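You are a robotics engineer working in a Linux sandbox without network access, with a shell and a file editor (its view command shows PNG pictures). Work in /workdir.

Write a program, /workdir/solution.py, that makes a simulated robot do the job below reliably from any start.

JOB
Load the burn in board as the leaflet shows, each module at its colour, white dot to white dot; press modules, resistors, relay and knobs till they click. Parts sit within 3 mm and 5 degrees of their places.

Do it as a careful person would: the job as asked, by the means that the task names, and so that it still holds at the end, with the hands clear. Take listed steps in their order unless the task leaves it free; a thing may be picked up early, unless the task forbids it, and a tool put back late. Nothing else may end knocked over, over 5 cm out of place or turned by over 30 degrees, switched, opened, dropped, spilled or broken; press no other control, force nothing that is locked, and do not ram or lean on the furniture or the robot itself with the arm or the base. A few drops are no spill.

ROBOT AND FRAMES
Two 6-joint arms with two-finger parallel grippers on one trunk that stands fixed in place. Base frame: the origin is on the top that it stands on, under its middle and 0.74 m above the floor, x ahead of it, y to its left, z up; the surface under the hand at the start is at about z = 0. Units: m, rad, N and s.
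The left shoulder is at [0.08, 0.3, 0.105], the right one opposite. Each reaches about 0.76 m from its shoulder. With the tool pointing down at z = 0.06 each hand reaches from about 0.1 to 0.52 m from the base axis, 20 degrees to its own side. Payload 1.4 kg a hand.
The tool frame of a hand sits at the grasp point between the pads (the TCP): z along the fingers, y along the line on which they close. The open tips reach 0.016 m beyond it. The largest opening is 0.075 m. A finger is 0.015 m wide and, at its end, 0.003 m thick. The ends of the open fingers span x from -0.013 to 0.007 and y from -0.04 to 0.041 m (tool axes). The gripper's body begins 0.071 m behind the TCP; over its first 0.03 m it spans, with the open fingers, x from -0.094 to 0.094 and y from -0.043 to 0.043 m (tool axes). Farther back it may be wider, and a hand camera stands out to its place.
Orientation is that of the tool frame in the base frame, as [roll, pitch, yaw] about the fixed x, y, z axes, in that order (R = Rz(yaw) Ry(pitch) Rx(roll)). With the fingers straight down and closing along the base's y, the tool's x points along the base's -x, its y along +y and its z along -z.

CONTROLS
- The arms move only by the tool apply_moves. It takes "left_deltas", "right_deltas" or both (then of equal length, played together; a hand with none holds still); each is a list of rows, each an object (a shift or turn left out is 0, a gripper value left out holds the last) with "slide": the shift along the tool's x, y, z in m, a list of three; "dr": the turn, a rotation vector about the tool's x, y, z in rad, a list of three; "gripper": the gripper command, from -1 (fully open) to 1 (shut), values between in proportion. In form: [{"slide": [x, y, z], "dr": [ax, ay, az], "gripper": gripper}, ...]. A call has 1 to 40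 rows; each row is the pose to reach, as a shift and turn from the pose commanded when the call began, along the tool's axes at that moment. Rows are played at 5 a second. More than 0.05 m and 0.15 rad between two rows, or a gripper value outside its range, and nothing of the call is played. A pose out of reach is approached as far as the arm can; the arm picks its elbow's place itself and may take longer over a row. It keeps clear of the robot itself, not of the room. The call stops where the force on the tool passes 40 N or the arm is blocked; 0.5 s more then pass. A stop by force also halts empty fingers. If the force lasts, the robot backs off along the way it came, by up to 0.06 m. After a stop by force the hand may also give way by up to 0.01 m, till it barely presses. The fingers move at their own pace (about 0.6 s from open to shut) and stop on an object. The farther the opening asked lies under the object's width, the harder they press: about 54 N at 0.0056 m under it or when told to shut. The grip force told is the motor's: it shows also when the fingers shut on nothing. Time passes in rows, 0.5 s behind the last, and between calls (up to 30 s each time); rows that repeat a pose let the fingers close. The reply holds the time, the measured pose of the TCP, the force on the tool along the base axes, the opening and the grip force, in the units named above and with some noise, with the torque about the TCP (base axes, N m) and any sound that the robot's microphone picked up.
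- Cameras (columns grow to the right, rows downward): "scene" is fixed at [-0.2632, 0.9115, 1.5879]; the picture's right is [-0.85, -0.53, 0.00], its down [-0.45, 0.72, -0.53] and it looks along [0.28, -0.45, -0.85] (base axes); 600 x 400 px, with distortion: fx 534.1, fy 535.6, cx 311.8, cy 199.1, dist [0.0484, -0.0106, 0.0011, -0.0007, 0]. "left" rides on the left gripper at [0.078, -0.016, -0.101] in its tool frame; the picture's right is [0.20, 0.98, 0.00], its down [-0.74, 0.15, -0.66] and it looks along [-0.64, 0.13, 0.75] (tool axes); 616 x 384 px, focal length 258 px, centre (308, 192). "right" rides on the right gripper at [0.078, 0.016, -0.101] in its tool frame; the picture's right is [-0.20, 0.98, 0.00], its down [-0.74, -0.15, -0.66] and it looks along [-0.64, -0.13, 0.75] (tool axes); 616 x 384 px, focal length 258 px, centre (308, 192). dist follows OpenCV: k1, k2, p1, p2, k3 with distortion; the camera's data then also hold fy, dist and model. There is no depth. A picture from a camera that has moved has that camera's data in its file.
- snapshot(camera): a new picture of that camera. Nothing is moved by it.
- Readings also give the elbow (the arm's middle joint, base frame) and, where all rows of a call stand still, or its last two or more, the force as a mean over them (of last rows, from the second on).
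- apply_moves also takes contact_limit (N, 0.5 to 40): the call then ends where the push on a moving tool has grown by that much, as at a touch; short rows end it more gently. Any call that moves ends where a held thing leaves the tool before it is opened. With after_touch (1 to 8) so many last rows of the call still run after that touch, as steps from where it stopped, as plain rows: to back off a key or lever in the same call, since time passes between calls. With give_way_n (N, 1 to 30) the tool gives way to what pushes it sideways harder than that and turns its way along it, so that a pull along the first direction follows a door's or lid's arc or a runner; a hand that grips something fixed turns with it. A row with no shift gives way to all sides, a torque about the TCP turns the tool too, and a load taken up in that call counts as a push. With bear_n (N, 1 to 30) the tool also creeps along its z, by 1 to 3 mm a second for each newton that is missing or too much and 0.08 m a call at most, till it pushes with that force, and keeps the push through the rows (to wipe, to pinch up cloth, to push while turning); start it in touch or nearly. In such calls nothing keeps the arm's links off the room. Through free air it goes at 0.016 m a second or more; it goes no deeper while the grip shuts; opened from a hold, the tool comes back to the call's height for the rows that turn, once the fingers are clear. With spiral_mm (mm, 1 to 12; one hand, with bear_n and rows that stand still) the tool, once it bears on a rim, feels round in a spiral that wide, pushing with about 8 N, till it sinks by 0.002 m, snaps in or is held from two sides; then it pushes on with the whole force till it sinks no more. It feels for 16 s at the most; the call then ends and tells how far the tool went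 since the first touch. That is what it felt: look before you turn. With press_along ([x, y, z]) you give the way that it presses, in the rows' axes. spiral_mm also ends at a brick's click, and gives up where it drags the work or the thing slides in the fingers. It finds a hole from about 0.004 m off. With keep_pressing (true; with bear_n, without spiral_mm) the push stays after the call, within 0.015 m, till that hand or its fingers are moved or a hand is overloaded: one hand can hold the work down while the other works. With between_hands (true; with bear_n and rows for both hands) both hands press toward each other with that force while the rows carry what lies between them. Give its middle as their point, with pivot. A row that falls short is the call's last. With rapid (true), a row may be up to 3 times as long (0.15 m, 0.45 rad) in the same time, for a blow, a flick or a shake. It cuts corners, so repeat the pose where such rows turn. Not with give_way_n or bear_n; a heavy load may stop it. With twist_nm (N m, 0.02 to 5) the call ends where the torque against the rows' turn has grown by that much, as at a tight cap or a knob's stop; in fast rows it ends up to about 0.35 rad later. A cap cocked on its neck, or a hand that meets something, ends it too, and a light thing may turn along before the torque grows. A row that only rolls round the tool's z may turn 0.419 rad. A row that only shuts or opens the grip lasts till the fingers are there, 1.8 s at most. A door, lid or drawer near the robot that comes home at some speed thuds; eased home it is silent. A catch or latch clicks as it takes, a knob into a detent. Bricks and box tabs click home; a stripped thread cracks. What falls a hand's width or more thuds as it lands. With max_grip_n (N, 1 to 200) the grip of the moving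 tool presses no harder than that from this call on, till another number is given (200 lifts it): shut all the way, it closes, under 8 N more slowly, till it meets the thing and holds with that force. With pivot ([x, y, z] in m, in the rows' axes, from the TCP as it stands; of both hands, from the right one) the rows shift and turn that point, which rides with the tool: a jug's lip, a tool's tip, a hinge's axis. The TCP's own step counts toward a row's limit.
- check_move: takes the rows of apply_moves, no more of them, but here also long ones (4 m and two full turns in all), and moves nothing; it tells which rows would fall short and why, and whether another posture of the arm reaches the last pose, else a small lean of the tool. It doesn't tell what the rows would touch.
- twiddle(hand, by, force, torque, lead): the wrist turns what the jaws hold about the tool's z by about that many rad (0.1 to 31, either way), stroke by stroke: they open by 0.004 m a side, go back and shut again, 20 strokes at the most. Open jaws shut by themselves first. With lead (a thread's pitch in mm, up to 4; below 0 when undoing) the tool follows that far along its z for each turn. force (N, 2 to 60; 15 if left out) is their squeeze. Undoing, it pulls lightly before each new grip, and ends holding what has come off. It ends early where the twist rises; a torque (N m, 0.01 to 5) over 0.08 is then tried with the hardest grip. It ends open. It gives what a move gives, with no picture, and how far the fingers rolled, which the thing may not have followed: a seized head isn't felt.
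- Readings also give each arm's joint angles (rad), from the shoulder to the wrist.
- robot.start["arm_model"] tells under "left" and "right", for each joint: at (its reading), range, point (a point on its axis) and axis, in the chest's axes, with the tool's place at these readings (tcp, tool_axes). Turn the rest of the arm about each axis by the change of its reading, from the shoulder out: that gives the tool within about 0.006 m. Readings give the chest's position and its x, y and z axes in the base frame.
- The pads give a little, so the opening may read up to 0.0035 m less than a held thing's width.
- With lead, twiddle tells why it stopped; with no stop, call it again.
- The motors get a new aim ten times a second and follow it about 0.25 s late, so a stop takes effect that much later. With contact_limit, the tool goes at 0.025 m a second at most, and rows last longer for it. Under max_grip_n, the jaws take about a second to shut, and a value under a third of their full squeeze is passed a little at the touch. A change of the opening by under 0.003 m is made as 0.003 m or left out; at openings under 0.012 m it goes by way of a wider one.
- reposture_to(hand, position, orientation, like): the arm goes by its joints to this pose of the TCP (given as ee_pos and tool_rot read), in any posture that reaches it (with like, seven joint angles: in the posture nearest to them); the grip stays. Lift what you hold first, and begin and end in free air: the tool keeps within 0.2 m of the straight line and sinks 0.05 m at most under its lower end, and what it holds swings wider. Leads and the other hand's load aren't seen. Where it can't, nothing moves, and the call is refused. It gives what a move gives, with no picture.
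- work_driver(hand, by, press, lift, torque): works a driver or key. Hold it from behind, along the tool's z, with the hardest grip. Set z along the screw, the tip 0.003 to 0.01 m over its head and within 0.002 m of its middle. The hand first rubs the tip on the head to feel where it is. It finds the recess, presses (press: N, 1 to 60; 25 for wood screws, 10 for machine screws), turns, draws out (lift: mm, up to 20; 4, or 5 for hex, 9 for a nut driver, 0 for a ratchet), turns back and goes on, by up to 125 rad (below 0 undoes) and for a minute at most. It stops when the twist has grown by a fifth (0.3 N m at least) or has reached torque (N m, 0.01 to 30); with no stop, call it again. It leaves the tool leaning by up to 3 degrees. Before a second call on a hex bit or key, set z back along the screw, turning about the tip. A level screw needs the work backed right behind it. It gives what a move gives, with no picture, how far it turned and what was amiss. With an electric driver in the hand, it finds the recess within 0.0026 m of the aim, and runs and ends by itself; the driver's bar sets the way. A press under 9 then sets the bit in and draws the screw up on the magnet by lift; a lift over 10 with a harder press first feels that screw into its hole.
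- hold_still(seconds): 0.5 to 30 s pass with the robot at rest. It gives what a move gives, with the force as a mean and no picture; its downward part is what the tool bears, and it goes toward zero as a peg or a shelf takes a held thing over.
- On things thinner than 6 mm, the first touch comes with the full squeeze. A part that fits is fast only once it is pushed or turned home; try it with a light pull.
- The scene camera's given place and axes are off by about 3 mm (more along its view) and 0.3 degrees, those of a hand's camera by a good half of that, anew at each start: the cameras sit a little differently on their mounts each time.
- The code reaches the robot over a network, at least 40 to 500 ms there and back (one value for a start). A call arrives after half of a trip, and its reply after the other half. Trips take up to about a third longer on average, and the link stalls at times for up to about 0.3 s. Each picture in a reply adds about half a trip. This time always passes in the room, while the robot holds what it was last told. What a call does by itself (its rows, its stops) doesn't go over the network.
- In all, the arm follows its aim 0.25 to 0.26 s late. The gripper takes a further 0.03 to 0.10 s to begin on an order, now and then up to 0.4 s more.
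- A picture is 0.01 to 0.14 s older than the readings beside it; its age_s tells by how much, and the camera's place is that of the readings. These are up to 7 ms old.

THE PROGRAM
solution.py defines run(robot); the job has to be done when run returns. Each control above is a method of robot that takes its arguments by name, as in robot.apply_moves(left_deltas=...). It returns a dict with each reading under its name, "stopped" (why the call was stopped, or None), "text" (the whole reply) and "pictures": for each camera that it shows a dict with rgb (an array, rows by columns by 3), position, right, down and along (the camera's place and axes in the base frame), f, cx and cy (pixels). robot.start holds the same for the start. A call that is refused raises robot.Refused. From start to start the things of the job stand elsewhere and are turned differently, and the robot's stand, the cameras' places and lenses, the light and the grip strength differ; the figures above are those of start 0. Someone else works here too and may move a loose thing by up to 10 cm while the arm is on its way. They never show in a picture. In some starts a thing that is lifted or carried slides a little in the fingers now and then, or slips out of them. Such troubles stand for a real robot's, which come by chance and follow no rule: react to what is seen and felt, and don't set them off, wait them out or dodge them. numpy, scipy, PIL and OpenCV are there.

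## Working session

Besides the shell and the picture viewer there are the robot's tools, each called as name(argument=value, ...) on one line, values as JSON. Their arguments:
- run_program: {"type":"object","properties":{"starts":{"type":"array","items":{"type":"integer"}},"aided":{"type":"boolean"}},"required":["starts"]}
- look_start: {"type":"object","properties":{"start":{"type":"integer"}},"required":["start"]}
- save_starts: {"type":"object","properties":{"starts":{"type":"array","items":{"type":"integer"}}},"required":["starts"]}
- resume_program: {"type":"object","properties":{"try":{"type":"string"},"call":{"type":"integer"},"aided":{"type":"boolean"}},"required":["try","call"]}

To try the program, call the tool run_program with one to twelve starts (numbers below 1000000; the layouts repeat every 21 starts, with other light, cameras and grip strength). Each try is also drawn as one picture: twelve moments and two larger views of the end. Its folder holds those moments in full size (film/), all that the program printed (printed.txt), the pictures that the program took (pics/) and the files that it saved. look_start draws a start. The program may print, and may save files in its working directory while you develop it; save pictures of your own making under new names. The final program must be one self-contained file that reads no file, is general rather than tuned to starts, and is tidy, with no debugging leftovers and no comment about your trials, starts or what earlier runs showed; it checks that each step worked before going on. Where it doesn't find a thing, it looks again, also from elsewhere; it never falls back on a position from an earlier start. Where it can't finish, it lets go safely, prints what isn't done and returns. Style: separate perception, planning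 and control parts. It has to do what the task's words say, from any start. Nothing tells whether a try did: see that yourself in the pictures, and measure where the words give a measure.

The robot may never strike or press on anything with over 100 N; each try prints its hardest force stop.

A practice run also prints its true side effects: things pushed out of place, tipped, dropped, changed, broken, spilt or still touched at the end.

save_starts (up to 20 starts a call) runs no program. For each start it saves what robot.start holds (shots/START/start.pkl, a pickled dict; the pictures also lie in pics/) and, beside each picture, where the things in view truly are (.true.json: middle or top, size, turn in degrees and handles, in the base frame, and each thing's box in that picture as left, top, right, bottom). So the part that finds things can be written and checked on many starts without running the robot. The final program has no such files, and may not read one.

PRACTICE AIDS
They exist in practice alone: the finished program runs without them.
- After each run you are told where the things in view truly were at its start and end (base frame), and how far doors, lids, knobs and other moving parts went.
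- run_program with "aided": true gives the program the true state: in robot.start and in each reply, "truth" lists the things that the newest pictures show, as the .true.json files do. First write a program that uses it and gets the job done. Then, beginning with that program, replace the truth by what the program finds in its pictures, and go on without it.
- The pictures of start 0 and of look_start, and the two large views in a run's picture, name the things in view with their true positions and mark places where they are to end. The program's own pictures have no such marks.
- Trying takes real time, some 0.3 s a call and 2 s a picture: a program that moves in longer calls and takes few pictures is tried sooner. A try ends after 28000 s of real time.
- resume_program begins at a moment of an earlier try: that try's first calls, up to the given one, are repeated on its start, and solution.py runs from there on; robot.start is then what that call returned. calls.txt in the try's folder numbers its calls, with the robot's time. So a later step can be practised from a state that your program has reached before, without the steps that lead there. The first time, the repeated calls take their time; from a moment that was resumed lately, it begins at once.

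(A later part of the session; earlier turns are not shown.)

```bash
cd /workdir; cat src/p9_job.py
```

```text
# ======================================================================================
# Control: the job
# ======================================================================================

PARK = {hand: np.array([0.35 * SIDE[hand], -0.65, 2.15, 1.35, 0, 0]) for hand in HANDS}
OTHER = dict(zip(HANDS, HANDS[::-1]))
SEEK = np.vstack([[(0, 0)] * 2, circle(0, 0, 1, 6)[[0, 3, 1, 4, 2, 5]], circle(0, 0, 1.8, 6)[:, ::-1]]) * MM
FINGERTIPS = mm((0, -15, 14), (0, 15, 14))
HAND_SPAN = 0.17
HOLD_FORCE, TAP_FORCE = 29, 34
MOST_STEPS, MOST_TROUBLES = 18, 7


class Rover:
    """Moves the arms about the bench, one at a time, and looks round with them."""

    def __init__(self, robot):
        self.arms = {hand: Arm(robot, hand) for hand in HANDS}
        for hand, arm in self.arms.items():
            arm.partner = self.arms[OTHER[hand]]
        self.scene = Scene(self.arms)
        self.lookouts = {hand: Lookouts(hand, HandView(robot.start["pictures"][hand], arm, arm.angles))
                         for hand, arm in self.arms.items()}
        self.seats, self.lost = [], {}

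    def terrains(self, *without):
        """The bench alone, and for each hand the bench with the other arm parked."""
        unseen = [] if self.scene.surveyed else [(unseen_shape(self.scene.slack), self.scene.bench)]
        ground = Terrain(self.scene.things(*without) + unseen)
        return {None: ground, **{hand: Terrain([(arm_shape(other, PARK[other]), np.eye(4))], ground) for hand, other in OTHER.items()}}

    def travel(self, arm, goal, terrain, opening=None, load=()):
        outfit = Outfit(arm.calibration, max(arm.opening, opening or 0), np.reshape(load, (-1, 3)))
        for _ in range(3):
            path = plan_route(terrain, outfit, arm.angles, goal)
            if path is not None:
                return arm.fly(path, 0.8 if len(load) else 1.0, opening)
            self.get_clear(arm)
        raise Trouble(f"no clear way for the {arm.hand} arm")

    def get_clear(self, arm):
        """Makes an arm ready to travel after a move has been cut short."""
        if arm.tool[2, 3] < 0.075:
            arm.rise(25 * MM)

    def park(self, hand):
        arm = self.arms[hand]
        if effort(arm.angles - PARK[hand]) > 0.1:
            self.travel(arm, PARK[hand], self.terrains()[hand])

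    def use(self, hand):
        self.park(OTHER[hand])
        return self.arms[hand]

    def look(self, arm):
        view = arm.snapshot()
        view.others = {OTHER[arm.hand]: self.arms[OTHER[arm.hand]].angles}
        return view

    def look_from(self, arm, worth):
        """Takes a picture from the lookout that is worth the most and can be reached; gives its number too."""
        angles, terrain, outfit = self.lookouts[arm.hand].angles, self.terrains()[arm.hand], Outfit(arm.calibration)
        worth = np.where(outfit.clears(terrain, angles, FREE), worth, 0)
        order = np.argsort(0.04 * effort(angles - arm.angles) - worth / max(worth.max(), 1e-9))
        for k in order[worth[order] > 0][:12]:
            path = None if arm.calibration.dislike(angles[k]) else plan_route(terrain, outfit, arm.angles, angles[k])
            if path is not None:
                self.use(arm.hand)
                try:
                    arm.fly(path, opening=WIDEST)
                    return self.look(arm), k
                except Trouble:
                    arm.calibration.shunned.append(angles[k])
                    self.get_clear(arm)
        return None, None

    def study_board(self, arm, wanted=4):
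        """Looks at the board from several sides, which also tells how the arm and its camera truly stand."""
        scene, lookouts = self.scene, self.lookouts[arm.hand]
        views, fits, fresh = [], [], np.ones(len(lookouts.angles))
        for _ in range(wanted + 6):
            board = planar(0.33, 0, -np.pi / 2) if scene.board is None else scene.board
            points = apply(board, BOARD.patches["green"][::12, :3])
            view, k = self.look_from(arm, np.minimum(lookouts.detail(arm.calibration, points), 1.0).sum(1) * fresh)
            if view is None:
                break
            fresh *= 1 - np.exp(-np.square((lookouts.angles - lookouts.angles[k]) * (1, 1, 1, 1, 1.5, 0.7)).sum(1))
            views.append(view)
            arm.gain, arm.mount = colour_balance(views), fit_mount(views)
            for seen in views:
                seen.renew()
            fit = None if scene.board is None else search_board(view, BOARD, inverse(view.camera) @ board, 4 if len(fits) < 2 else 2)
            if fit is None or fit.quality < 0.62 or fit.count < 300:
                fit = find_board(view, BOARD)
            if fit is not None:
                fits.append((view, fit))
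                scene.board = calibrate({hand: self.arms[hand].calibration for hand in HANDS},
                                        [sighting(*pair) for pair in scene.board_views + fits],
                                        view.camera @ fit.pose if scene.board is None else board)
                scene.bench, scene.slack = shift(*scene.board[:2, 3]), 0.0
            if len(fits) == wanted:
                break
        if len(fits) < 2:
            raise Trouble(f"the {arm.hand} camera does not find the board")
        scene.board_views += fits
        return views

    def sweep(self, arm, points, weights, views, most):
        """Adds pictures until these points of the bench show about as well as this arm can show them."""
        detail = np.minimum(self.lookouts[arm.hand].detail(arm.calibration, points), 0.8)
        for _ in range(most):
            top = TopView(self.scene, views)
            seen = np.max([top.detail(view, points) for view in views] + [np.zeros(len(points))], axis=0)
            worth = np.maximum(detail - seen, 0) ** 2 @ weights
            view, k = self.look_from(arm, worth * (worth > 0.004 * weights.sum()))
            if view is None:
                break
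            views.append(view)
            detail[np.square(self.lookouts[arm.hand].angles - view.angles).sum(1) < 0.1] = 0

    def bench_points(self):
        points = bench_grid(0.025).reshape(-1, 3)
        x, y, _ = (points - self.scene.bench[:3, 3]).T
        return points[(np.abs(y) < 0.48) & (points[:, 0] > 0.04) & (x < 0.35) & ((x < 0.22) | (np.abs(y) > 0.15))]

    def survey(self):
        """Finds the board, its seats, the leaflet, the mat and the parts."""
        scene, views = self.scene, []
        for arm in self.arms.values():
            arm.fly(joint_line(arm.angles, PARK[arm.hand]))
        for arm in self.arms.values():
            views += self.study_board(arm)
            points = self.bench_points()
            self.sweep(arm, points, np.where(points[:, 1] * SIDE[arm.hand] > -0.05, 1, 0.05), views, 7)
        for view in views:
            view.place()
        top = TopView(scene, views)
        scene.leaflet = top.best_match(LEAFLET, np.arange(-12, 13) * DEG, 0.3)
        scene.mat = top.best_match(MAT, np.arange(-90, 90, 2) * DEG, 0.3)
        if scene.leaflet is None:
            raise Trouble("the leaflet's stand is not found")
        self.seats = board_seats(scene.board_views)
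        self.collect(views, 1.0)
        scene.surveyed = True
        self.lost = {kind: None for kind in KINDS if self.count(kind) < kind.count}
        self.find_lost()

    def count(self, kind):
        return sum(part.kind is kind for part in self.scene.parts)

    def collect(self, views, least):
        """Adds the missing parts that these pictures show with at least this merit."""
        scene, top = self.scene, TopView(self.scene, views)
        for kind in KINDS:
            missing = kind.count - self.count(kind)
            for part in find_parts(scene, views, kind, missing) if missing > 0 else []:
                if part.merit < least:
                    break
                for mistaken in [other for other in scene.parts if overlaps(part, other)]:
                    self.forget(mistaken, None)
                scene.parts.append(part)
                if kind.lettering is not None:
                    for view in top.best_views(part.pose[:3, 3] + mm((0, 0, 20), (15, 0, 5), (-15, 0, 5)), 5):
                        refit_loose(scene, view, part)

    def notice_newcomers(self, view, near):
        """Adds the parts that someone has moved to round a point; gives whether there were any.

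        Their earlier places count as taken until a close look shows them empty.
        """
        known = len(self.scene.parts)
        for kind in KINDS:
            if sum(part.kind is kind and part.seated for part in self.scene.parts) < kind.count:
                self.scene.parts += find_newcomers(self.scene, view, kind, near)
        return len(self.scene.parts) > known

    def search(self, kind, near=None):
        """Looks for a missing part: round where it was last, then all over the bench, and ever less choosy."""
        known, points, views = self.count(kind), self.bench_points(), []
        stages = [(np.ones(len(points)), 6, least) for least in (1.25, 1.1)]
        if near is not None:
            stages.insert(0, (1.0 * (np.linalg.norm((points - near)[:, :2], axis=1) < 0.14), 2, 1.3))
        for weights, most, least in stages:
            for hand in sorted(HANDS, key=lambda hand: -SIDE[hand] * (weights @ points[:, 1])):
                taken = len(views)
                self.sweep(self.arms[hand], points, weights * np.where(points[:, 1] * SIDE[hand] > -0.1, 1, 0.1), views, most)
                if len(views) > taken:
                    self.collect(views, least)
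                if self.count(kind) > known:
                    return
        if views:
            self.collect(views, 0.7)

    def read_print(self, part):
        """Looks at the faces of a part on which its print may be, until it has been read."""
        for _ in range(3):
            if part.is_read():
                return
            faces = part.pose @ part.likely_ways() @ part.kind.lettering.frame
            if (faces[:, 2, 2] < -0.5).all():
                return
            worths = {hand: np.max([np.minimum(self.lookouts[hand].detail(arm.calibration, face[None, :3, 3], face[:3, 2])[:, 0], 1.3)
                                    for face in faces[faces[:, 2, 2] > -0.5]], axis=0) for hand, arm in self.arms.items()}
            hand = max(HANDS, key=lambda hand: np.sort(worths[hand])[-10])
            view, _ = self.look_from(self.arms[hand], worths[hand] * (effort(self.lookouts[hand].angles - self.arms[hand].angles) > 0.3))
            if view is None or not is_sure(refit_loose(self.scene, view, part)):
                return

    def relocate(self, view, part):
        """Finds a part anew in a close picture; gives its pose as this arm sees it."""
        scene = self.scene
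        fit = refit_loose(scene, view, part)
        if merit(fit) < 1.3:
            fit = best_fit([fit, refit_loose(scene, view, part, 7 * MM)])
        if merit(fit) < (1.1 if part.kind in MODULES else 1.5):
            other, blockers = fit_lying(scene, view, part.kind, part.pose[:3, 3], heading(part.pose[:3, 0]), part)
            if best_fit([fit, other], 0.12) is other:
                fit, part.votes = other, print_votes(view, part.kind, other.pose, blockers)
        if is_sure(fit):
            seen = view.camera @ fit.pose
            part.pose = laid_down(scene, part.kind, seen)
            return seen
        self.disbelieve(part)
        self.collect([view], 1.4)
        raise Trouble(f"the {part.kind.name} is not where it was")

    def forget(self, part, near):
        self.scene.parts.remove(part)
        self.lost[part.kind] = near

    def disbelieve(self, part):
        """Forgets a part that is not at its place, and doubts whatever looks like one there later."""
        self.forget(part, part.pose[:3, 3])
        self.scene.phantoms.append((part.kind, part.pose[:3, 3]))

    def find_lost(self):
        """Looks for the parts that have gone missing, since they could be in the way."""
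        while self.lost:
            kind, near = self.lost.popitem()
            if self.count(kind) < kind.count:
                self.search(kind, near)


class Job(Rover):
    """Brings the parts to their seats."""

    def __init__(self, robot):
        super().__init__(robot)
        self.in_work = self.holding = self.aim = None
        self.upset = False

    def choose(self, seat):
        """The loose parts that fit a seat: first any that lies on the board, then the one in work, then the handiest."""
        parts = [part for part in self.scene.parts if part.kind is seat.kind and not part.seated]
        parts.sort(key=lambda part: -part.pose[1, 3])
        rank = sum(peer.kind is seat.kind and peer.part is None and peer.pose[0, 3] < seat.pose[0, 3] for peer in self.seats)
        return sorted(parts, key=lambda part: (self.scene.support(part.pose[:3, 3]) <= MAT_TOP, part is not self.in_work,
                                               abs(parts.index(part) - rank)))

    def plan(self, part, seat, away_from=None, ignoring=()):
        """The first transfer that brings a part to a seat or, with no seat, away from a point.

        A part that lies upside down goes onto its side first.
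        """
        terrains, kind, to_seat = self.terrains(part, *ignoring), part.kind, False
        if seat is None:
            goals = spare_places(terrains[None], kind, same_side_up(part.pose))[0]
            goals = goals[np.linalg.norm(goals[:, :3, 3] - away_from, axis=1) > HAND_SPAN + kind.half.max()]
        else:
            goals = part.goals(self.scene.board @ seat.pose)
            to_seat = goals[0, 2, :3] @ same_side_up(part.pose)[0, 2, :3] > -0.9
            if not to_seat:
                goals = spare_places(terrains[None], kind, tipped_over(kind, part.pose)).reshape(-1, 4, 4)
        return TransferPlanner(self.arms, terrains, kind, part.pose, goals, to_seat).first_transfer() if len(goals) else None

    def advance(self, seat):
        """Brings a part one transfer nearer to a seat, or clears a neighbour that is in its way."""
        if not self.choose(seat):
            self.search(seat.kind)
        for part in self.choose(seat):
            self.read_print(part)
            if self.move(part, seat):
                return
        if not any(self.clear_round(part, seat) for part in self.choose(seat)):
            for part in self.choose(seat):
                self.forget(part, part.pose[:3, 3])
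            raise Stuck(f"no {seat.kind.name} is found within reach")

    def clear_round(self, part, seat):
        """Moves a neighbour aside that keeps the hands from a part; gives whether there was one."""
        point = part.pose[:3, 3]
        others = [other for other in self.scene.parts if other is not part and not other.seated and distance_to(other, point) < HAND_SPAN]
        others.sort(key=lambda other: distance_to(other, point))
        for count in range(1, len(others) + 1):
            if self.plan(part, seat, None, others[:count]) is not None:
                return any(self.move(other, None, point) for other in others[:count][::-1])
        return False

    def move(self, part, seat, away_from=None):
        """Makes one transfer with a part; gives whether there was one to make."""
        transfer = self.plan(part, seat, away_from)
        if transfer is None:
            return False
        self.in_work = part
        for _ in range(5):
            arm, seen, changed = self.look_closely(part, transfer)
            if changed:
                self.read_print(part)
                transfer = self.plan(part, seat, away_from)
                if transfer is None:
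                    raise Trouble(f"the {part.kind.name} cannot be reached")
            distance, angle = gap(arm.tool, shift(z=HOVER) @ seen @ transfer.onset)
            if transfer.hand == arm.hand and distance < 12 * MM and angle < 0.2:
                break
        else:
            raise Trouble(f"the hand does not get over the {part.kind.name}")
        self.pick(arm, part, seen, transfer)
        if not transfer.final:
            self.set_down(arm, part, transfer)
        elif part.is_read():
            self.insert(arm, part, seat, transfer)
        else:
            self.put_aside(arm, part, transfer, transfer.target)
        return True

    def approach(self, arm, tool, height, terrain, opening=None, load=()):
        """Travels to this height above a tool pose."""
        self.aim = arm, arm.calibration.angles(tool)
        self.travel(arm, arm.calibration.angles(shift(z=height) @ tool), terrain, opening, load)

    def look_closely(self, part, transfer):
        """Looks at a part from just above its grip; gives the arm, the part's pose for it and whether a new plan is due."""
        arm, reading = self.use(transfer.hand), np.argmax(part.votes)
        self.approach(arm, part.pose @ transfer.onset, HOVER, self.terrains()[arm.hand], transfer.opening)
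        view = self.look(arm)
        seen = self.relocate(view, part)
        distance, angle = gap(part.pose, transfer.source)
        crowded = self.notice_newcomers(view, part.pose[:3, 3])
        return arm, seen, crowded or distance > 4 * MM or angle > 0.06 or np.argmax(part.votes) != reading

    def pick(self, arm, part, seen, transfer):
        """Goes down round a part, closes on it and lifts it."""
        goal = seen @ transfer.onset
        top = part.pose[2, 3] + np.abs(part.pose[2, :3]) @ part.kind.half
        above = shift(z=np.clip(top + 5 * MM - apply(goal, FINGERTIPS)[:, 2].min(), 0, HOVER)) @ goal
        arm.glide(above, opening=transfer.opening)
        arm.settle(above, FINGERTIPS, 1.5 * MM, 3)
        arm.glide(goal, 0.15)
        arm.settle(goal, FINGERTIPS, 1.0 * MM, 3, upward=1.3)
        if (apply(arm.tool, FINGERTIPS) - apply(goal, FINGERTIPS))[:, 2].mean() > 5 * MM:
            raise Trouble(f"the fingers do not get down round the {part.kind.name}")
        arm.set_fingers(0.0)
        if not -4.5 * MM < arm.opening - transfer.width < 2.5 * MM:
            if arm.opening < 3 * MM:
                self.disbelieve(part)
            arm.set_fingers(transfer.opening)
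            raise Trouble(f"the fingers did not close on the {part.kind.name}")
        self.holding = arm, part, transfer
        arm.rise(HOVER)

    def carry(self, arm, part, transfer, height):
        """Carries the held part to this height above its target."""
        self.approach(arm, transfer.target @ transfer.grip, height, self.terrains(part)[arm.hand],
                      load=apply(inverse(transfer.grip), part_points(part.kind)))

    def has_room(self, arm, part, tool):
        """Whether the hand, with the part in it, can take this pose."""
        outfit = Outfit(arm.calibration, arm.opening + 2 * RELEASE_GAP)
        return outfit.clears(self.terrains(part)[arm.hand], arm.calibration.angles(tool[None]), GRAZING, tool[None])[0]

    def set_down(self, arm, part, transfer):
        """Leaves the held part at a free spot."""
        self.carry(arm, part, transfer, HOVER)
        view, held = self.look(arm), inverse(transfer.grip)
        fit = fit_held(view, part.kind, held)
        held = view.mount @ fit.pose if is_traced(fit) else held
        part.pose, goal = view.tool @ held, transfer.target @ inverse(held)
        if self.notice_newcomers(view, transfer.target[:3, 3]):
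            raise Trouble(f"something lies where the {part.kind.name} was to be set down")
        if not self.has_room(arm, part, goal):
            goal = transfer.target @ transfer.grip
        points = part_points(part.kind)
        lowest = min(apply(goal @ held, points)[:, 2].min(), apply(goal, hand_points(arm.hand, 20)[0])[:, 2].min() - 1.5 * MM)
        goal = shift(z=apply(transfer.target, points)[:, 2].min() - lowest - MM) @ goal
        arm.glide(goal, 0.15)
        arm.set_fingers(min(transfer.width + 12 * MM, WIDEST))
        part.pose, self.holding = laid_down(self.scene, part.kind, levelled(arm.tool @ held)), None
        arm.rise(HOVER)

    def sight(self, arm, part, held):
        """The held part's pose in the tool's frame and the board's pose, as one picture shows them."""
        for _ in range(3):
            view = self.look(arm)
            fit = fit_held(view, part.kind, held)
            board = fit_loaded_board(self.scene, view, moved_planes(part.kind.shape.planes, fit.pose))
            if is_traced(fit) and board_is_sure(board):
                part.votes = part.votes + print_votes(view, part.kind, fit.pose)
                return view.mount @ fit.pose, view.camera @ board.pose
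            arm.rise(10 * MM)
        raise Trouble(f"the {part.kind.name} in the fingers and the board do not both show")

    def line_up(self, arm, part, held, in_board, foot):
        """Steers the held part by sight to just above a pose on the board; gives its pose in the hand and the board's."""
        reading = np.argmax(part.votes)
        for _ in range(4):
            held, board = self.sight(arm, part, held)
            if np.argmax(part.votes) != reading:
                raise Trouble(f"the {part.kind.name} is the wrong way round")
            if not self.has_room(arm, part, shift(z=1.5 * MM) @ self.scene.board @ in_board @ inverse(held)):
                raise Trouble(f"the {part.kind.name} has slid too far in the fingers")
            gate, points = shift(z=part.kind.entry + 2.5 * MM) @ board @ in_board @ inverse(held), apply(held, foot)
            far = np.linalg.norm(apply(arm.tool, points) - apply(gate, points), axis=1).max()
            if far > 2 * MM:
                arm.glide(gate, 0.2)
            arm.settle(gate, points, 0.6 * MM)
            if far < 4 * MM:
                break
        return held, board

    def insert(self, arm, part, seat, transfer):
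        """Lowers the held part into its seat, trying beside the aim if it catches, presses it home and lets go."""
        kind, clicks = part.kind, arm.clicks
        held, in_board = inverse(transfer.grip), inverse(self.scene.board) @ transfer.target
        foot = apply(inverse(in_board) @ seat.pose, np.c_[rectangle(0, 0, *2 * kind.half[:2]), [-kind.half[2]] * 4])
        self.carry(arm, part, transfer, kind.entry + SEAT_HOVER)
        height_error = 0.0
        for aside in SEEK * (0.9 if kind is KNOB else 1.2):
            held, board = self.line_up(arm, part, held, shift(*aside) @ in_board, foot)
            place = board @ shift(*aside) @ in_board
            goal = place @ inverse(held)
            if kind.entry > 8 * MM:
                arm.glide(shift(z=kind.entry - 8 * MM) @ goal, 0.08)
            arm.glide(goal, 0.08)
            rest = arm.command
            arm.ease_to(rest + arm.strain(place[:3, 3], 5))
            standing = (apply(arm.tool @ held, foot) - apply(place, foot))[:, 2].mean()
            entered = standing - height_error < 0.5 * kind.entry
            if entered and kind is not SINK and arm.clicks == clicks:
                arm.press(place[:3, 3], rest, HOLD_FORCE)
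                entered = standing < MM
            else:
                height_error = np.clip(standing - kind.entry, height_error, 1.5 * MM)
                arm.ease_to(rest)
            if entered or arm.clicks > clicks:
                break
            arm.glide(shift(z=kind.entry + 2.5 * MM) @ goal, 0.15)
        else:
            raise Trouble(f"the {kind.name} does not go in")
        arm.set_fingers(transfer.width + 2 * RELEASE_GAP)
        part.pose, self.holding = transfer.target, None
        if arm.clicks > clicks:
            part.seated, seat.part = True, part
        arm.rise(HOVER)
        self.confirm(arm, part, seat, arm.clicks > clicks)

    def confirm(self, arm, part, seat, clicked):
        """Takes a part as home if it has clicked or, for a heat sink, if it is seen lying on its posts."""
        home = clicked
        if not clicked:
            view, place = self.look(arm), part.pose
            board = fit_loaded_board(self.scene, view, moved_planes(part.kind.shape.planes, inverse(view.camera) @ place))
            fit = fit_seated(self.scene, view, part, board.pose)
            seen = self.scene.board @ inverse(board.pose) @ fit.pose
            off = np.abs(apply(seen, part_points(part.kind)) - apply(place, part_points(part.kind))).max(0)
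            if is_traced(fit) and off[:2].max() < 2 * MM:
                home = off[2] < 2.5 * MM if part.kind is SINK else self.tap(part, off[2])
            if is_traced(fit) and not home:
                part.pose = seen
        part.seated, seat.part = home, part if home else None
        if not home:
            raise Trouble(f"the {part.kind.name} is not home")

    def tap(self, part, raised):
        """Presses a part that stands in its seat with the shut fingertips; gives whether it clicked."""
        top = part.pose[:3, 3] + (np.abs(part.pose[2, :3]) @ part.kind.half) * UP
        hand, tool = pressing_pose(self.arms, self.terrains(part), top)
        if hand is None:
            return False
        arm = self.use(hand)
        self.approach(arm, tool, raised + 15 * MM, self.terrains()[hand], 0.0)
        view = self.look(arm)
        board = fit_loaded_board(self.scene, view, moved_planes(part.kind.shape.planes, inverse(view.camera) @ part.pose))
        if not board_is_sure(board):
            return False
        goal, clicks = view.camera @ board.pose @ inverse(self.scene.board) @ tool, arm.clicks
        arm.glide(shift(z=raised + 3 * MM) @ goal, 0.2)
        arm.settle(shift(z=raised + 3 * MM) @ goal, mm((0, 0, 14)), MM)
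        arm.glide(goal, 0.08)
        arm.press(top, arm.command, TAP_FORCE)
        arm.rise(HOVER)
        return arm.clicks > clicks

    def put_aside(self, arm, part, transfer, like):
        """Sets the held part down at the nearest free spot, the same way up as in the pose like."""
        terrains = self.terrains(part)
        places = spare_places(terrains[None], part.kind, same_side_up(like))[0]
        tools = places @ transfer.grip
        angles = arm.calibration.angles(tools)
        good = Outfit(arm.calibration, transfer.width + 12 * MM).clears(terrains[arm.hand], angles, TIGHT, tools)
        good &= joint_room(arm.calibration.angles(shift(z=HOVER) @ tools)) > 0.03
        prices = effort(angles[good] - arm.angles) + 3 * arm.calibration.dislike(angles[good])
        self.set_down(arm, part, replace(transfer, target=places[good][prices.argmin()] if good.any() else transfer.source))

    def recover(self):
        """Gets the hands free and clear again after a step has gone wrong."""
        if self.aim is not None:
            arm, angles = self.aim
            arm.calibration.shunned.append(angles)
        self.aim = None
        if self.holding:
            arm, part, transfer = self.holding
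            if arm.opening < transfer.width - 7 * MM:
                self.holding = None
                self.forget(part, arm.tool[:3, 3])
        for hand in HANDS:
            self.get_clear(self.arms[hand])
        if self.holding:
            self.put_aside(arm, part, transfer, transfer.source)
        self.find_lost()

    def fill(self, seat):
        """Works on a seat until its part is home or too much has gone wrong."""
        troubles = 0
        for _ in range(MOST_STEPS):
            if seat.part is not None or troubles >= MOST_TROUBLES:
                break
            try:
                if self.upset:
                    self.recover()
                self.upset, self.aim = False, None
                self.advance(seat)
            except Trouble as trouble:
                print(f"{seat.name}: {trouble}")
                self.upset, troubles = True, troubles + trouble.weight

    def let_go(self):
        """Puts down what is still held and parks both arms."""
        for _ in range(MOST_TROUBLES):
            try:
                self.lost.clear()
                if self.upset:
                    self.recover()
                for hand in sorted(HANDS, key=lambda hand: -effort(self.arms[hand].angles - PARK[hand])):
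                    self.park(hand)
                return
            except Trouble:
                self.upset = True
        print("not done: the arms are not parked")

    def load(self):
        """Fills the seats in the leaflet's order."""
        try:
            self.survey()
        except Trouble as trouble:
            print(f"not done: nothing is loaded, since {trouble}")
        for kinds in ((RESISTOR, RELAY, *MODULES), (SINK,), (KNOB,)):
            for seat in self.seats * 2:
                if seat.kind in kinds:
                    self.fill(seat)
        self.let_go()
        missing = [seat.name for seat in self.seats if seat.part is None]
        if missing:
            print("not done:", ", ".join(missing))


def run(robot):
    Job(robot).load()
```

```bash
cd /workdir; cat src/p6_paths.py; cat src/p7_grips.py
```

```text
# ======================================================================================
# Planning: clearance, routes and places to look from
# ======================================================================================

@lru_cache(maxsize=None)
def hand_points(hand, opening_mm):
    """Points on the fingers' ends, and points on the rest of the hand with its camera."""
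    tip_a, root_a, base_a, tip_b, root_b, base_b, body = hand_shape(opening_mm).hulls
    camera = apply(CAMERA_MOUNT[hand], mm(*itertools.product((-21, 21), (-21, 21), (-23, 2))))
    ends = np.vstack([surface_points(tip, 4 * MM) for tip in (tip_a, tip_b)])
    rest = [surface_points(solid, 13 * MM) for solid in (root_a, base_a, root_b, base_b, body, camera)]
    return ends, np.vstack(rest)


# Room to keep, in mm: beside and above the fingers' ends, then beside and above the rest of the hand.
GRAZING, TIGHT, ROOMY, FREE = (0, 0.3, 2, 0), (2, 1, 6, 3), (6, 4, 12, 8), (16, 15, 20, 18)
# The room that a route keeps from some distance after its start and before its end; the second will do at a pinch.
ROUTE_ROOMS = (((0.006, TIGHT), (0.018, ROOMY), (0.04, FREE)), ((0.02, TIGHT), (0.06, ROOMY)))
LOWEST_FLIGHT = 38 * MM


@dataclass
class Outfit:
    """What an arm moves about: its hand at an opening and the points, in the tool's frame, of what it holds."""
    calibration: Calibration
    opening: float = WIDEST
    load: np.ndarray = field(default_factory=lambda: np.zeros((0, 3)))

    def clears(self, terrain, angles, room, tools=None):
        """For a stack of joint angles: whether they are allowed and leave this room."""
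        hand = self.calibration.hand
        good = (joint_room(angles) > 0.01) & (body_room(hand, angles) > 0)
        tools = self.calibration.tool(angles) if tools is None else tools
        ends, rest = hand_points(hand, round(self.opening / MM))
        joints = chain(hand, angles)[1]
        wrist = np.stack([joints[:, 3], joints[:, 4], (joints[:, 2] + joints[:, 3] * 2) / 3,
                          (joints[:, 2] * 2 + joints[:, 3]) / 3, (tools @ (-0.044, 0, -0.12, 1))[:, :3]], axis=1)
        good[good] = terrain.clears(wrist[good], 44, 40)
        good[good] = terrain.clears(apply(tools[good], np.vstack([ends, self.load])), *room[:2])
        good[good] = terrain.clears(apply(tools[good], rest), *room[2:])
        return good


def effort(angles):
    """A measure of how long a change of the joint angles takes."""
    return np.linalg.norm(angles * (1.3, 1.3, 1.0, 0.7, 0.7, 0.6), axis=-1)


def joint_line(a, b, step=0.02):
    return np.linspace(a, b, int(effort(b - a) / step) + 2)


def tool_line(calibration, start, end, step=2 * MM):
    """Joint angles along the straight way between two tool poses."""
    distance, angle = gap(start, end)
    return calibration.angles(between(start, end, np.linspace(0, 1, int(max(distance, angle * 0.15) / step) + 2)))


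def raised(calibration, angles):
    """Poses above the given one, some drawn in as well, each tipped no more than the wrist needs."""
    tool = calibration.tool(angles)
    frame = pose(turn(2, angles[0])[:3, :3], tool[:3, 3])
    options = [angles]
    for lift, back in [(0.02, 0), (0.04, 0), (0.07, 0), (0.11, 0), (0.16, 0), (0.05, 0.06), (0.1, 0.12), (0.15, 0.2)]:
        tips = np.array([0, 8, -8, 16, -16, 24, 32, 45]) * DEG
        solved = calibration.angles(frame @ shift(-back, 0, lift) @ turn(1, -tips) @ inverse(frame) @ tool)
        options += list(solved[joint_room(solved) > 0.03][:1])
    return options


def plan_route(terrain, outfit, start, goal):
    """A short clear way between two sets of joint angles, closely spaced, or None."""
    calibration, corners = outfit.calibration, mm((0, -40, 15), (0, 40, 15), (-94, 0, -60), (94, 0, -90))
    ends = [apply(calibration.tool(a), corners) for a in (start, goal)]
    lowest = np.vstack([mm((0, 0, 15)), outfit.load])

    def is_clear(a, b, rooms):
        line = joint_line(a, b)
        tools = calibration.tool(line)
        away = np.minimum(*(np.linalg.norm(apply(tools, corners) - end, axis=2).max(1) for end in ends))
        zone = np.searchsorted([distance for distance, _ in rooms], away) - 1
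        return ((apply(tools[away > 0.06], lowest)[..., 2] > LOWEST_FLIGHT).all()
                and all(outfit.clears(terrain, line[zone == k], room, tools[zone == k]).all() for k, (_, room) in enumerate(rooms)))

    def price(route):
        return effort(np.diff(route, axis=0)).sum() + calibration.dislike(np.linspace(route[1:-2], route[2:-1], 12)).mean() * 10

    if not np.isfinite(goal).all():
        return None
    for rooms in ROUTE_ROOMS:
        firsts = [a for a in raised(calibration, start) if is_clear(start, a, rooms)]
        lasts = [b for b in raised(calibration, goal) if is_clear(b, goal, rooms)]
        routes = [np.array([start, a, b, goal]) for a in firsts for b in lasts]
        routes += [np.array([start, a, np.r_[(a[0] + b[0]) / 2, via, 0, (a[5] + b[5]) / 2], b, goal])
                   for a in firsts[::2] for b in lasts[::2] for via in ((0.1, 1.2, 1.2), (-0.4, 1.8, 1.2))]
        for route in sorted(routes, key=price):
            if all(is_clear(a, b, rooms) for a, b in zip(route[1:-2], route[2:-1])):
                return np.vstack([joint_line(a, b) for a, b in zip(route, route[1:])])
    return None


class Lookouts:
    """Postures of one arm from which its camera looks down on the bench."""

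    def __init__(self, hand, view):
        rng = np.random.default_rng(1)
        angles = rng.uniform((-1.5, -0.7, 0.6, 0.3, -0.8, -1.95), (1.5, 1.2, 2.3, 1.45, 0.8, 1.95), (25000, 6))
        tools = chain(hand, angles)[0]
        cameras = tools @ CAMERA_MOUNT[hand]
        x, y, z = tools[:, :3, 3].T
        good = (z > 0.06) & (z < 0.33) & (x > 0.1) & (y * SIDE[hand] > -0.08) & (y * SIDE[hand] < 0.56)
        good &= (tools[:, 2, 2] < -0.6) & (cameras[:, 2, 2] < -0.45)
        self.angles = angles[good]
        self.view = view
        self.zone = cv2.erode(view.free, np.ones((21, 21)))

    def detail(self, calibration, points, normal=UP):
        """Pixels per mm with which each posture sees each point of a face; 0 where it does not."""
        details = []
        for cameras in np.array_split(calibration.tool(self.angles) @ CAMERA_MOUNT[calibration.hand], 20):
            local = apply(inverse(cameras), points)
            distance = np.linalg.norm(local, axis=2)
            facing = -np.einsum("vpi,vi->vp", local, normal @ cameras[:, :3, :3]) / distance
            shown = sample(self.zone, self.view.pixels(local)) * (local[..., 2] > 0.05) * (facing > 0.45)
            details.append(np.float32(shown * self.view.focal[0] * MM / distance * np.sqrt(np.maximum(facing, 0))))
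        return np.concatenate(details)


# ======================================================================================
# Planning: grips, and setting parts down to take them anew
# ======================================================================================

HOVER, SEAT_HOVER = 32 * MM, 14 * MM
DEPTHS = np.r_[-10:-2:1.5, -1.5:9.1:1] * MM
# Room round a hand that takes or leaves a part, as for routes, each with the gap beside the part and a price.
GRADES = (((8, 1.5, 14, 3.5), 7 * MM, 0.0), ((4, 1.5, 10, 3), 5.5 * MM, 0.3), ((2, 1, 6, 2), 4 * MM, 1.0))
RELEASE_GAP = 3 * MM
LEAN = 10 * DEG


class Grips:
    """The ways to hold a kind of part: tool poses in its frame, one row a direction and one column a depth."""

    def __init__(self, kind):
        sink = kind is SINK
        axes = (1,) if sink or kind is KNOB else (0, 1) if kind in MODULES else (0, 1, 2)
        tilts = np.arange(-30, 31, 5) if sink else np.arange(0, 360, 5)
        offsets = mm(0, -30, 30, -60, 60) if sink else mm(0)
        frames, widths = [], []
        for axis, sign, tilt, offset in itertools.product(axes, (1, -1), tilts, offsets):
            closing, ahead = sign * np.eye(3)[axis], -np.eye(3)[0 if axis == 2 else 2]
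            frames.append(pose(np.c_[np.cross(closing, ahead), closing, ahead], (offset, 0, 0)) @ turn(1, tilt * DEG))
            widths.append(2 * kind.half[axis])
        self.kind, self.widths = kind, np.array(widths)
        self.poses = np.array(frames)[:, None] @ pose(None, np.outer(DEPTHS - FINGER_TIP, UP))
        pad = apply(self.poses, mm(*itertools.product(np.arange(-5, 6, 2), [0], np.arange(-13.5, 14, 1))))
        top = np.array([1, 1, 3.5 * MM if kind in MODULES else 1])
        cover = ((np.abs(pad) < kind.half) & (pad < top)).all(-1).sum(-1) * 2.0
        self.costs = np.where(cover >= 32, 30 / np.maximum(cover, 1) + ramp(cover, 48, 32), np.inf)
        self.costs += np.abs(np.array(frames)[:, :1, 3]) / (40 * MM)

    def off_the_floor(self, T, floor=0.0):
        """Which grips keep the hand above the part's lowest corner, and that much higher, when it lies at T."""
        up = T[2, :3]
        ends, rest = (points[ConvexHull(points).vertices] for points in hand_points("left", 40))
        rise, base = up @ self.poses[..., :3, :3], self.poses[..., :3, 3] @ up + np.abs(up) @ self.kind.half
        mirrored = rest * (1, -1, 1)
        return ((base + (rise @ ends.T).min(-1) > floor + 1.7 * MM)
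                & (base + (rise @ np.vstack([rest, mirrored]).T).min(-1) > 3.6 * MM))


grips_of = lru_cache(maxsize=None)(Grips)


@dataclass
class Transfer:
    """One arm takes a part that lies at source and brings it to target.

    onset and grip are the tool's poses in the part's frame before and after the fingers have closed.
    """
    hand: str
    onset: np.ndarray
    grip: np.ndarray
    width: float
    opening: float
    source: np.ndarray
    target: np.ndarray
    final: bool
    cost: float


def free_spots(terrain, count=14, least=30 * MM):
    """Level places on the bench with room round them, spread over where the arms reach well."""
    coarse = terrain.heights[::5, ::5] * terrain.STEP
    level = (cv2.morphologyEx(coarse, cv2.MORPH_GRADIENT, np.ones((3, 3))) < 0.5 * MM) & (coarse < MAT_TOP + MM)
    room = cv2.distanceTransform(level.astype(np.uint8), cv2.DIST_L2, 5) * 5 * MM
    points = np.concatenate([np.moveaxis(np.indices(coarse.shape), 0, -1) * 5 * MM + terrain.CORNER, coarse[..., None]], -1)
    reach = np.array([np.linalg.norm(points[..., :2] - ARM_BASE[hand][:2], axis=-1) for hand in HANDS])
    good = (room > least) & (points[..., 0] > 0.15) & (np.abs(points[..., 1]) < 0.42) & (np.abs(reach - 0.34) < 0.11).any(0)
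    points, worth = points[good], (np.minimum(room, 0.08) + 0.04 * (reach.max(0) < 0.45))[good]
    spots = []
    while len(spots) < count and len(worth) and worth.max() > 0:
        spots.append(points[worth.argmax()])
        worth = worth * ramp(np.linalg.norm(points - spots[-1], axis=1), 0.04, 0.12)
    return spots


def spare_places(ground, kind, faces):
    """Poses at the free spots in which a part lies clear of everything, one row for each of these ways up."""
    yaws = np.arange(0, 360, 30) * DEG
    spots = [resting(kind, faces, spot, spot[2], yaws) for spot in free_spots(ground)]
    places = np.reshape(spots, (len(spots), len(faces), len(yaws), 4, 4)).swapaxes(0, 1).reshape(len(faces), -1, 4, 4)
    outline = apply(places, part_points(kind))
    support = outline[..., 2].min(-1)
    flat = (ground.height(outline, 12).max(-1) < support + MM) & (ground.height(outline).min(-1) > support - MM)
    return places[:, flat.all(0)]


def same_side_up(T):
    return FACES_UP[[np.argmax(FACES_UP[:, 2, :3] @ T[2, :3])]]


def leaning(face, up):
    """A way up that leans a little toward another, so that a part left like this tips the rest itself."""
    return face @ from_vector(np.r_[0, 0, 0, np.cross(up, face[2, :3]) * LEAN])


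def tipped_over(kind, T):
    """The ways up in which a part at T is nearly turned onto one of its broadest sides."""
    up = same_side_up(T)[0, 2, :3]
    sides = FACES_UP[FACES_UP[:, 2, :3] @ up == 0]
    heights = np.abs(sides[:, 2, :3]) @ kind.half
    return np.array([leaning(side, up) for side in sides[heights == heights.min()]])


class TransferPlanner:
    """Finds the cheapest chain of up to four transfers that brings a part to one of its goal poses.

    The places are the part's pose, the goals and poses at free spots. A table holds the price of each
    grip of each arm at each place; the room round the hand is checked only for chains that look best.
    """

    def __init__(self, arms, terrains, kind, source, goals, to_seat):
        self.arms, self.terrains, self.kind, self.grips = [arms[hand] for hand in HANDS], terrains, kind, grips_of(kind)
        self.source, self.places, self.prices = source, goals, self.first_prices(goals, pressing=to_seat)
        self.at_goal, self.at_seat = np.arange(len(goals)), np.arange(len(goals) * to_seat)
        self.at_source = self.add_places(source @ turn(2, heading(source[2])) @ kind.same_use if kind is KNOB else source[None])
        self.leaning = self.tipped = np.zeros(0, int)
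        self.gaps, self.skews = {}, {}

    def add_places(self, places):
        """Adds places to the table and gives their numbers."""
        self.places = np.concatenate([self.places, places])
        self.prices = np.concatenate([self.prices, self.first_prices(places)])
        return np.arange(len(self.places) - len(places), len(self.places))

    def first_prices(self, places, pressing=False):
        """Prices by posture alone, for each place, arm, direction and depth."""
        grips, prices, cleared = self.grips, [], {}
        floor = self.kind.entry if pressing and self.kind not in (SINK, KNOB) else 0.0
        for T in places:
            key = tuple(T[2, :3].round(3))
            if key not in cleared:
                cleared[key] = grips.off_the_floor(T, floor) & np.isfinite(grips.costs)
            prices.append(np.where(cleared[key], 0, np.inf))
        prices = np.array(prices, np.float32).reshape(-1, 1, *grips.costs.shape).repeat(2, axis=1)
        place, direction = np.nonzero(np.isfinite(prices[:, 0]).any(-1))
        tools = places[place] @ grips.poses[direction, len(DEPTHS) // 2]
        tilt = np.arccos(np.clip(-tools[:, 2, 2], -1, 1)) / DEG
        tilt_price = np.where(tilt < 42, np.square(tilt / 37) + 3 * ramp(tilt, 20, 42), np.inf) if pressing else np.square(tilt / 100)
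        above = shift(z=self.kind.entry + SEAT_HOVER if pressing else HOVER) @ tools
        for k, arm in enumerate(self.arms):
            angles = arm.calibration.angles(tools)
            room = np.minimum(joint_room(angles), joint_room(arm.calibration.angles(above)) + 0.02)
            clearance = body_room(arm.hand, angles)
            price = tilt_price + 0.4 * ramp(room, 0.2, 0.03) + ramp(clearance, 30 * MM, 0) + 0.8 * arm.calibration.dislike(angles)
            price += 0.02 * np.nan_to_num(np.abs(angles[:, 5])) + 0.15 * ramp(np.nan_to_num(effort(angles - arm.angles)), 0.2, 0.5)
            prices[place, k, direction] += np.where((room > 0.035) & (clearance > MM), price, np.inf)[:, None]
        return prices

    def add_spots(self):
        """Adds poses at the free spots: as the part lies, as it is wanted and, if it has to be stood up, leaning."""
        face, wanted = (same_side_up(self.places[places[0]])[0] for places in (self.at_source, self.at_goal))
        tipping = len(self.at_seat) and face[2, :3] @ wanted[2, :3] == 0
        faces = [face, wanted, leaning(wanted, face[2, :3])] if tipping else [face]
        added = [self.add_places(row) for row in spare_places(self.terrains[None], self.kind, np.array(faces))]
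        if tipping:
            self.tipped, self.leaning = added[1:]

    def add_skews(self):
        """Adds grips that come a little askew at the source and turn the part their way as they close."""
        sources, closing = self.places[self.at_source], self.grips.poses[:, 0, :3, 1]
        up = same_side_up(sources[0])[0, 2, :3]
        rolls = [0 * up] + [side * 12 * DEG * axis for axis in np.eye(3) if axis @ up == 0 for side in (-1, 1)]
        for yaw, roll in itertools.product((0,) if self.kind is KNOB else np.arange(-28, 29, 14) * DEG, rolls):
            skew = yaw * up + roll
            if skew.any():
                added = self.add_places(sources @ from_vector(np.r_[0, 0, 0, skew]))
                self.prices[added] += np.where(np.abs(closing @ skew) < 0.01, 3 * np.linalg.norm(skew), np.inf)[:, None]
                self.at_source = np.r_[self.at_source, added]
                self.skews.update({place: skew for place in added})

    def check(self, place, k, direction):
        """Adds the price of tight room and a blocked view to all depths of a grip; gives whether that was done before."""
        if (place, k, direction) in self.gaps:
            return True
        arm, width = self.arms[k], self.grips.widths[direction]
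        tools = self.places[place] @ self.grips.poses[direction]
        angles = arm.calibration.angles(tools)
        extra, gaps = np.full(len(DEPTHS), np.inf), np.zeros(len(DEPTHS))
        for room, beside, price in GRADES:
            open_ones = np.isfinite(self.prices[place, k, direction]) & np.isinf(extra)
            if place in self.at_seat:
                beside, room = RELEASE_GAP, (min(room[0], 4), *room[1:])
            beside += 18 * MM * np.linalg.norm(self.skews.get(place, 0))
            if open_ones.any():
                outfit = Outfit(arm.calibration, min(width + 2 * beside, WIDEST))
                open_ones[open_ones] = outfit.clears(self.terrains[arm.hand], angles[open_ones], room, tools[open_ones])
                extra[open_ones], gaps[open_ones] = price, beside
        if place not in self.at_seat:
            eyes = (shift(z=HOVER) @ tools @ CAMERA_MOUNT[arm.hand])[:, :3, 3]
            extra += 3 * ~self.terrains[None].clears(np.linspace(self.places[place][:3, 3], eyes, 40, axis=1), 0, 0)
        self.prices[place, k, direction] += extra
        self.gaps[place, k, direction] = gaps
        return False

    def cheapest(self):
        """The price of the best chain by the present table, and its transfers as (from, to, arm, direction, depth)."""
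        prices = self.prices.reshape(len(self.places), -1)
        holding = 1 + np.tile(self.grips.costs.ravel(), 2).astype(np.float32)
        used = np.flatnonzero(np.isfinite(holding) & np.isfinite(prices).any(0))
        prices, holding = prices[:, used], holding[used]
        reached = np.full(len(self.places), np.inf, np.float32)
        reached[self.at_source] = 0
        best, steps = (np.inf, []), []
        for _ in range(4):
            live = np.flatnonzero(np.isfinite(reached))
            if not len(live) or not len(used) or reached.min() + 1 > best[0]:
                break
            taking = reached[live, None] + prices[live]
            leaving = taking.min(0) + holding + prices
            reached, left_at = leaving.min(1), np.arange(len(leaving))
            better = reached[self.leaning] < reached[self.tipped] + 0.3
            left_at[self.tipped[better]] = self.leaning[better]
            reached = reached[left_at]
            reached[self.leaning] = np.inf
            steps.append((live[taking.argmin(0)], leaving.argmin(1), left_at))
            end = self.at_goal[reached[self.at_goal].argmin()]
            if reached[end] < best[0]:
                best = (reached[end], [])
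                for origins, choices, left_at in steps[::-1]:
                    end = left_at[end]
                    grip = choices[end]
                    best[1].insert(0, (origins[grip], end, *np.unravel_index(used[grip], self.prices.shape[1:])))
                    end = origins[grip]
            reached[self.at_goal] = reached[self.at_source] = np.inf
        return best

    def solve(self):
        for _ in range(400):
            cost, chain_of = self.cheapest()
            visits = [(place, k, direction) for a, b, k, direction, _ in chain_of for place in (a, b)]
            if all([self.check(*visit) for visit in visits]):
                return cost, chain_of
            for place, k, _ in visits:
                for direction in np.flatnonzero(np.isfinite(self.prices[place, k]).any(-1)):
                    self.check(place, k, direction)
        return np.inf, []

    def first_transfer(self):
        """The transfer to begin with, or None."""
        cost, chain_of = self.solve()
        if cost > 2.7:
            self.add_spots()
            cost, chain_of = self.solve()
        if cost > 8:
            self.add_skews()
            cost, chain_of = self.solve()
        if not chain_of:
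            return None
        start, end, k, direction, depth = chain_of[0]
        width, grip = self.grips.widths[direction], self.grips.poses[direction, depth]
        askew = inverse(self.source) @ self.places[start]
        own = askew @ from_vector(np.r_[0, 0, 0, -self.skews.get(start, 0 * UP)])
        self.chain = chain_of  # DEV
        return Transfer(HANDS[k], askew @ grip, own @ grip, width, min(width + 2 * self.gaps[start, k, direction][depth], WIDEST),
                        self.source, self.places[end] @ inverse(own), end in self.at_seat, cost)


def pressing_pose(arms, terrains, point):
    """The hand and the tool pose with which shut fingertips press best on a point, or None twice."""
    tilts, ways, rolls = np.meshgrid(np.arange(0, 36, 5), np.arange(0, 360, 30), np.arange(0, 360, 30))
    tilts, ways, rolls = (angles.ravel() * DEG for angles in (tilts, ways, rolls))
    tools = pose(None, point) @ turn(2, ways) @ turn(1, tilts) @ turn(2, rolls) @ DOWN @ shift(z=-14.4 * MM)
    prices = []
    for hand in HANDS:
        angles = arms[hand].calibration.angles(tools)
        good = Outfit(arms[hand].calibration, 0.0).clears(terrains[hand], angles, ROOMY, tools)
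        good &= joint_room(arms[hand].calibration.angles(shift(z=HOVER) @ tools)) > 0.03
        prices.append(np.where(good, tilts + 0.3 * ramp(joint_room(angles), 0.2, 0) + 0.02 * np.abs(angles[:, 5]), np.inf))
    k, best = np.unravel_index(np.argmin(prices), np.shape(prices))
    return (HANDS[k], tools[best]) if np.isfinite(prices[k][best]) else (None, None)
```

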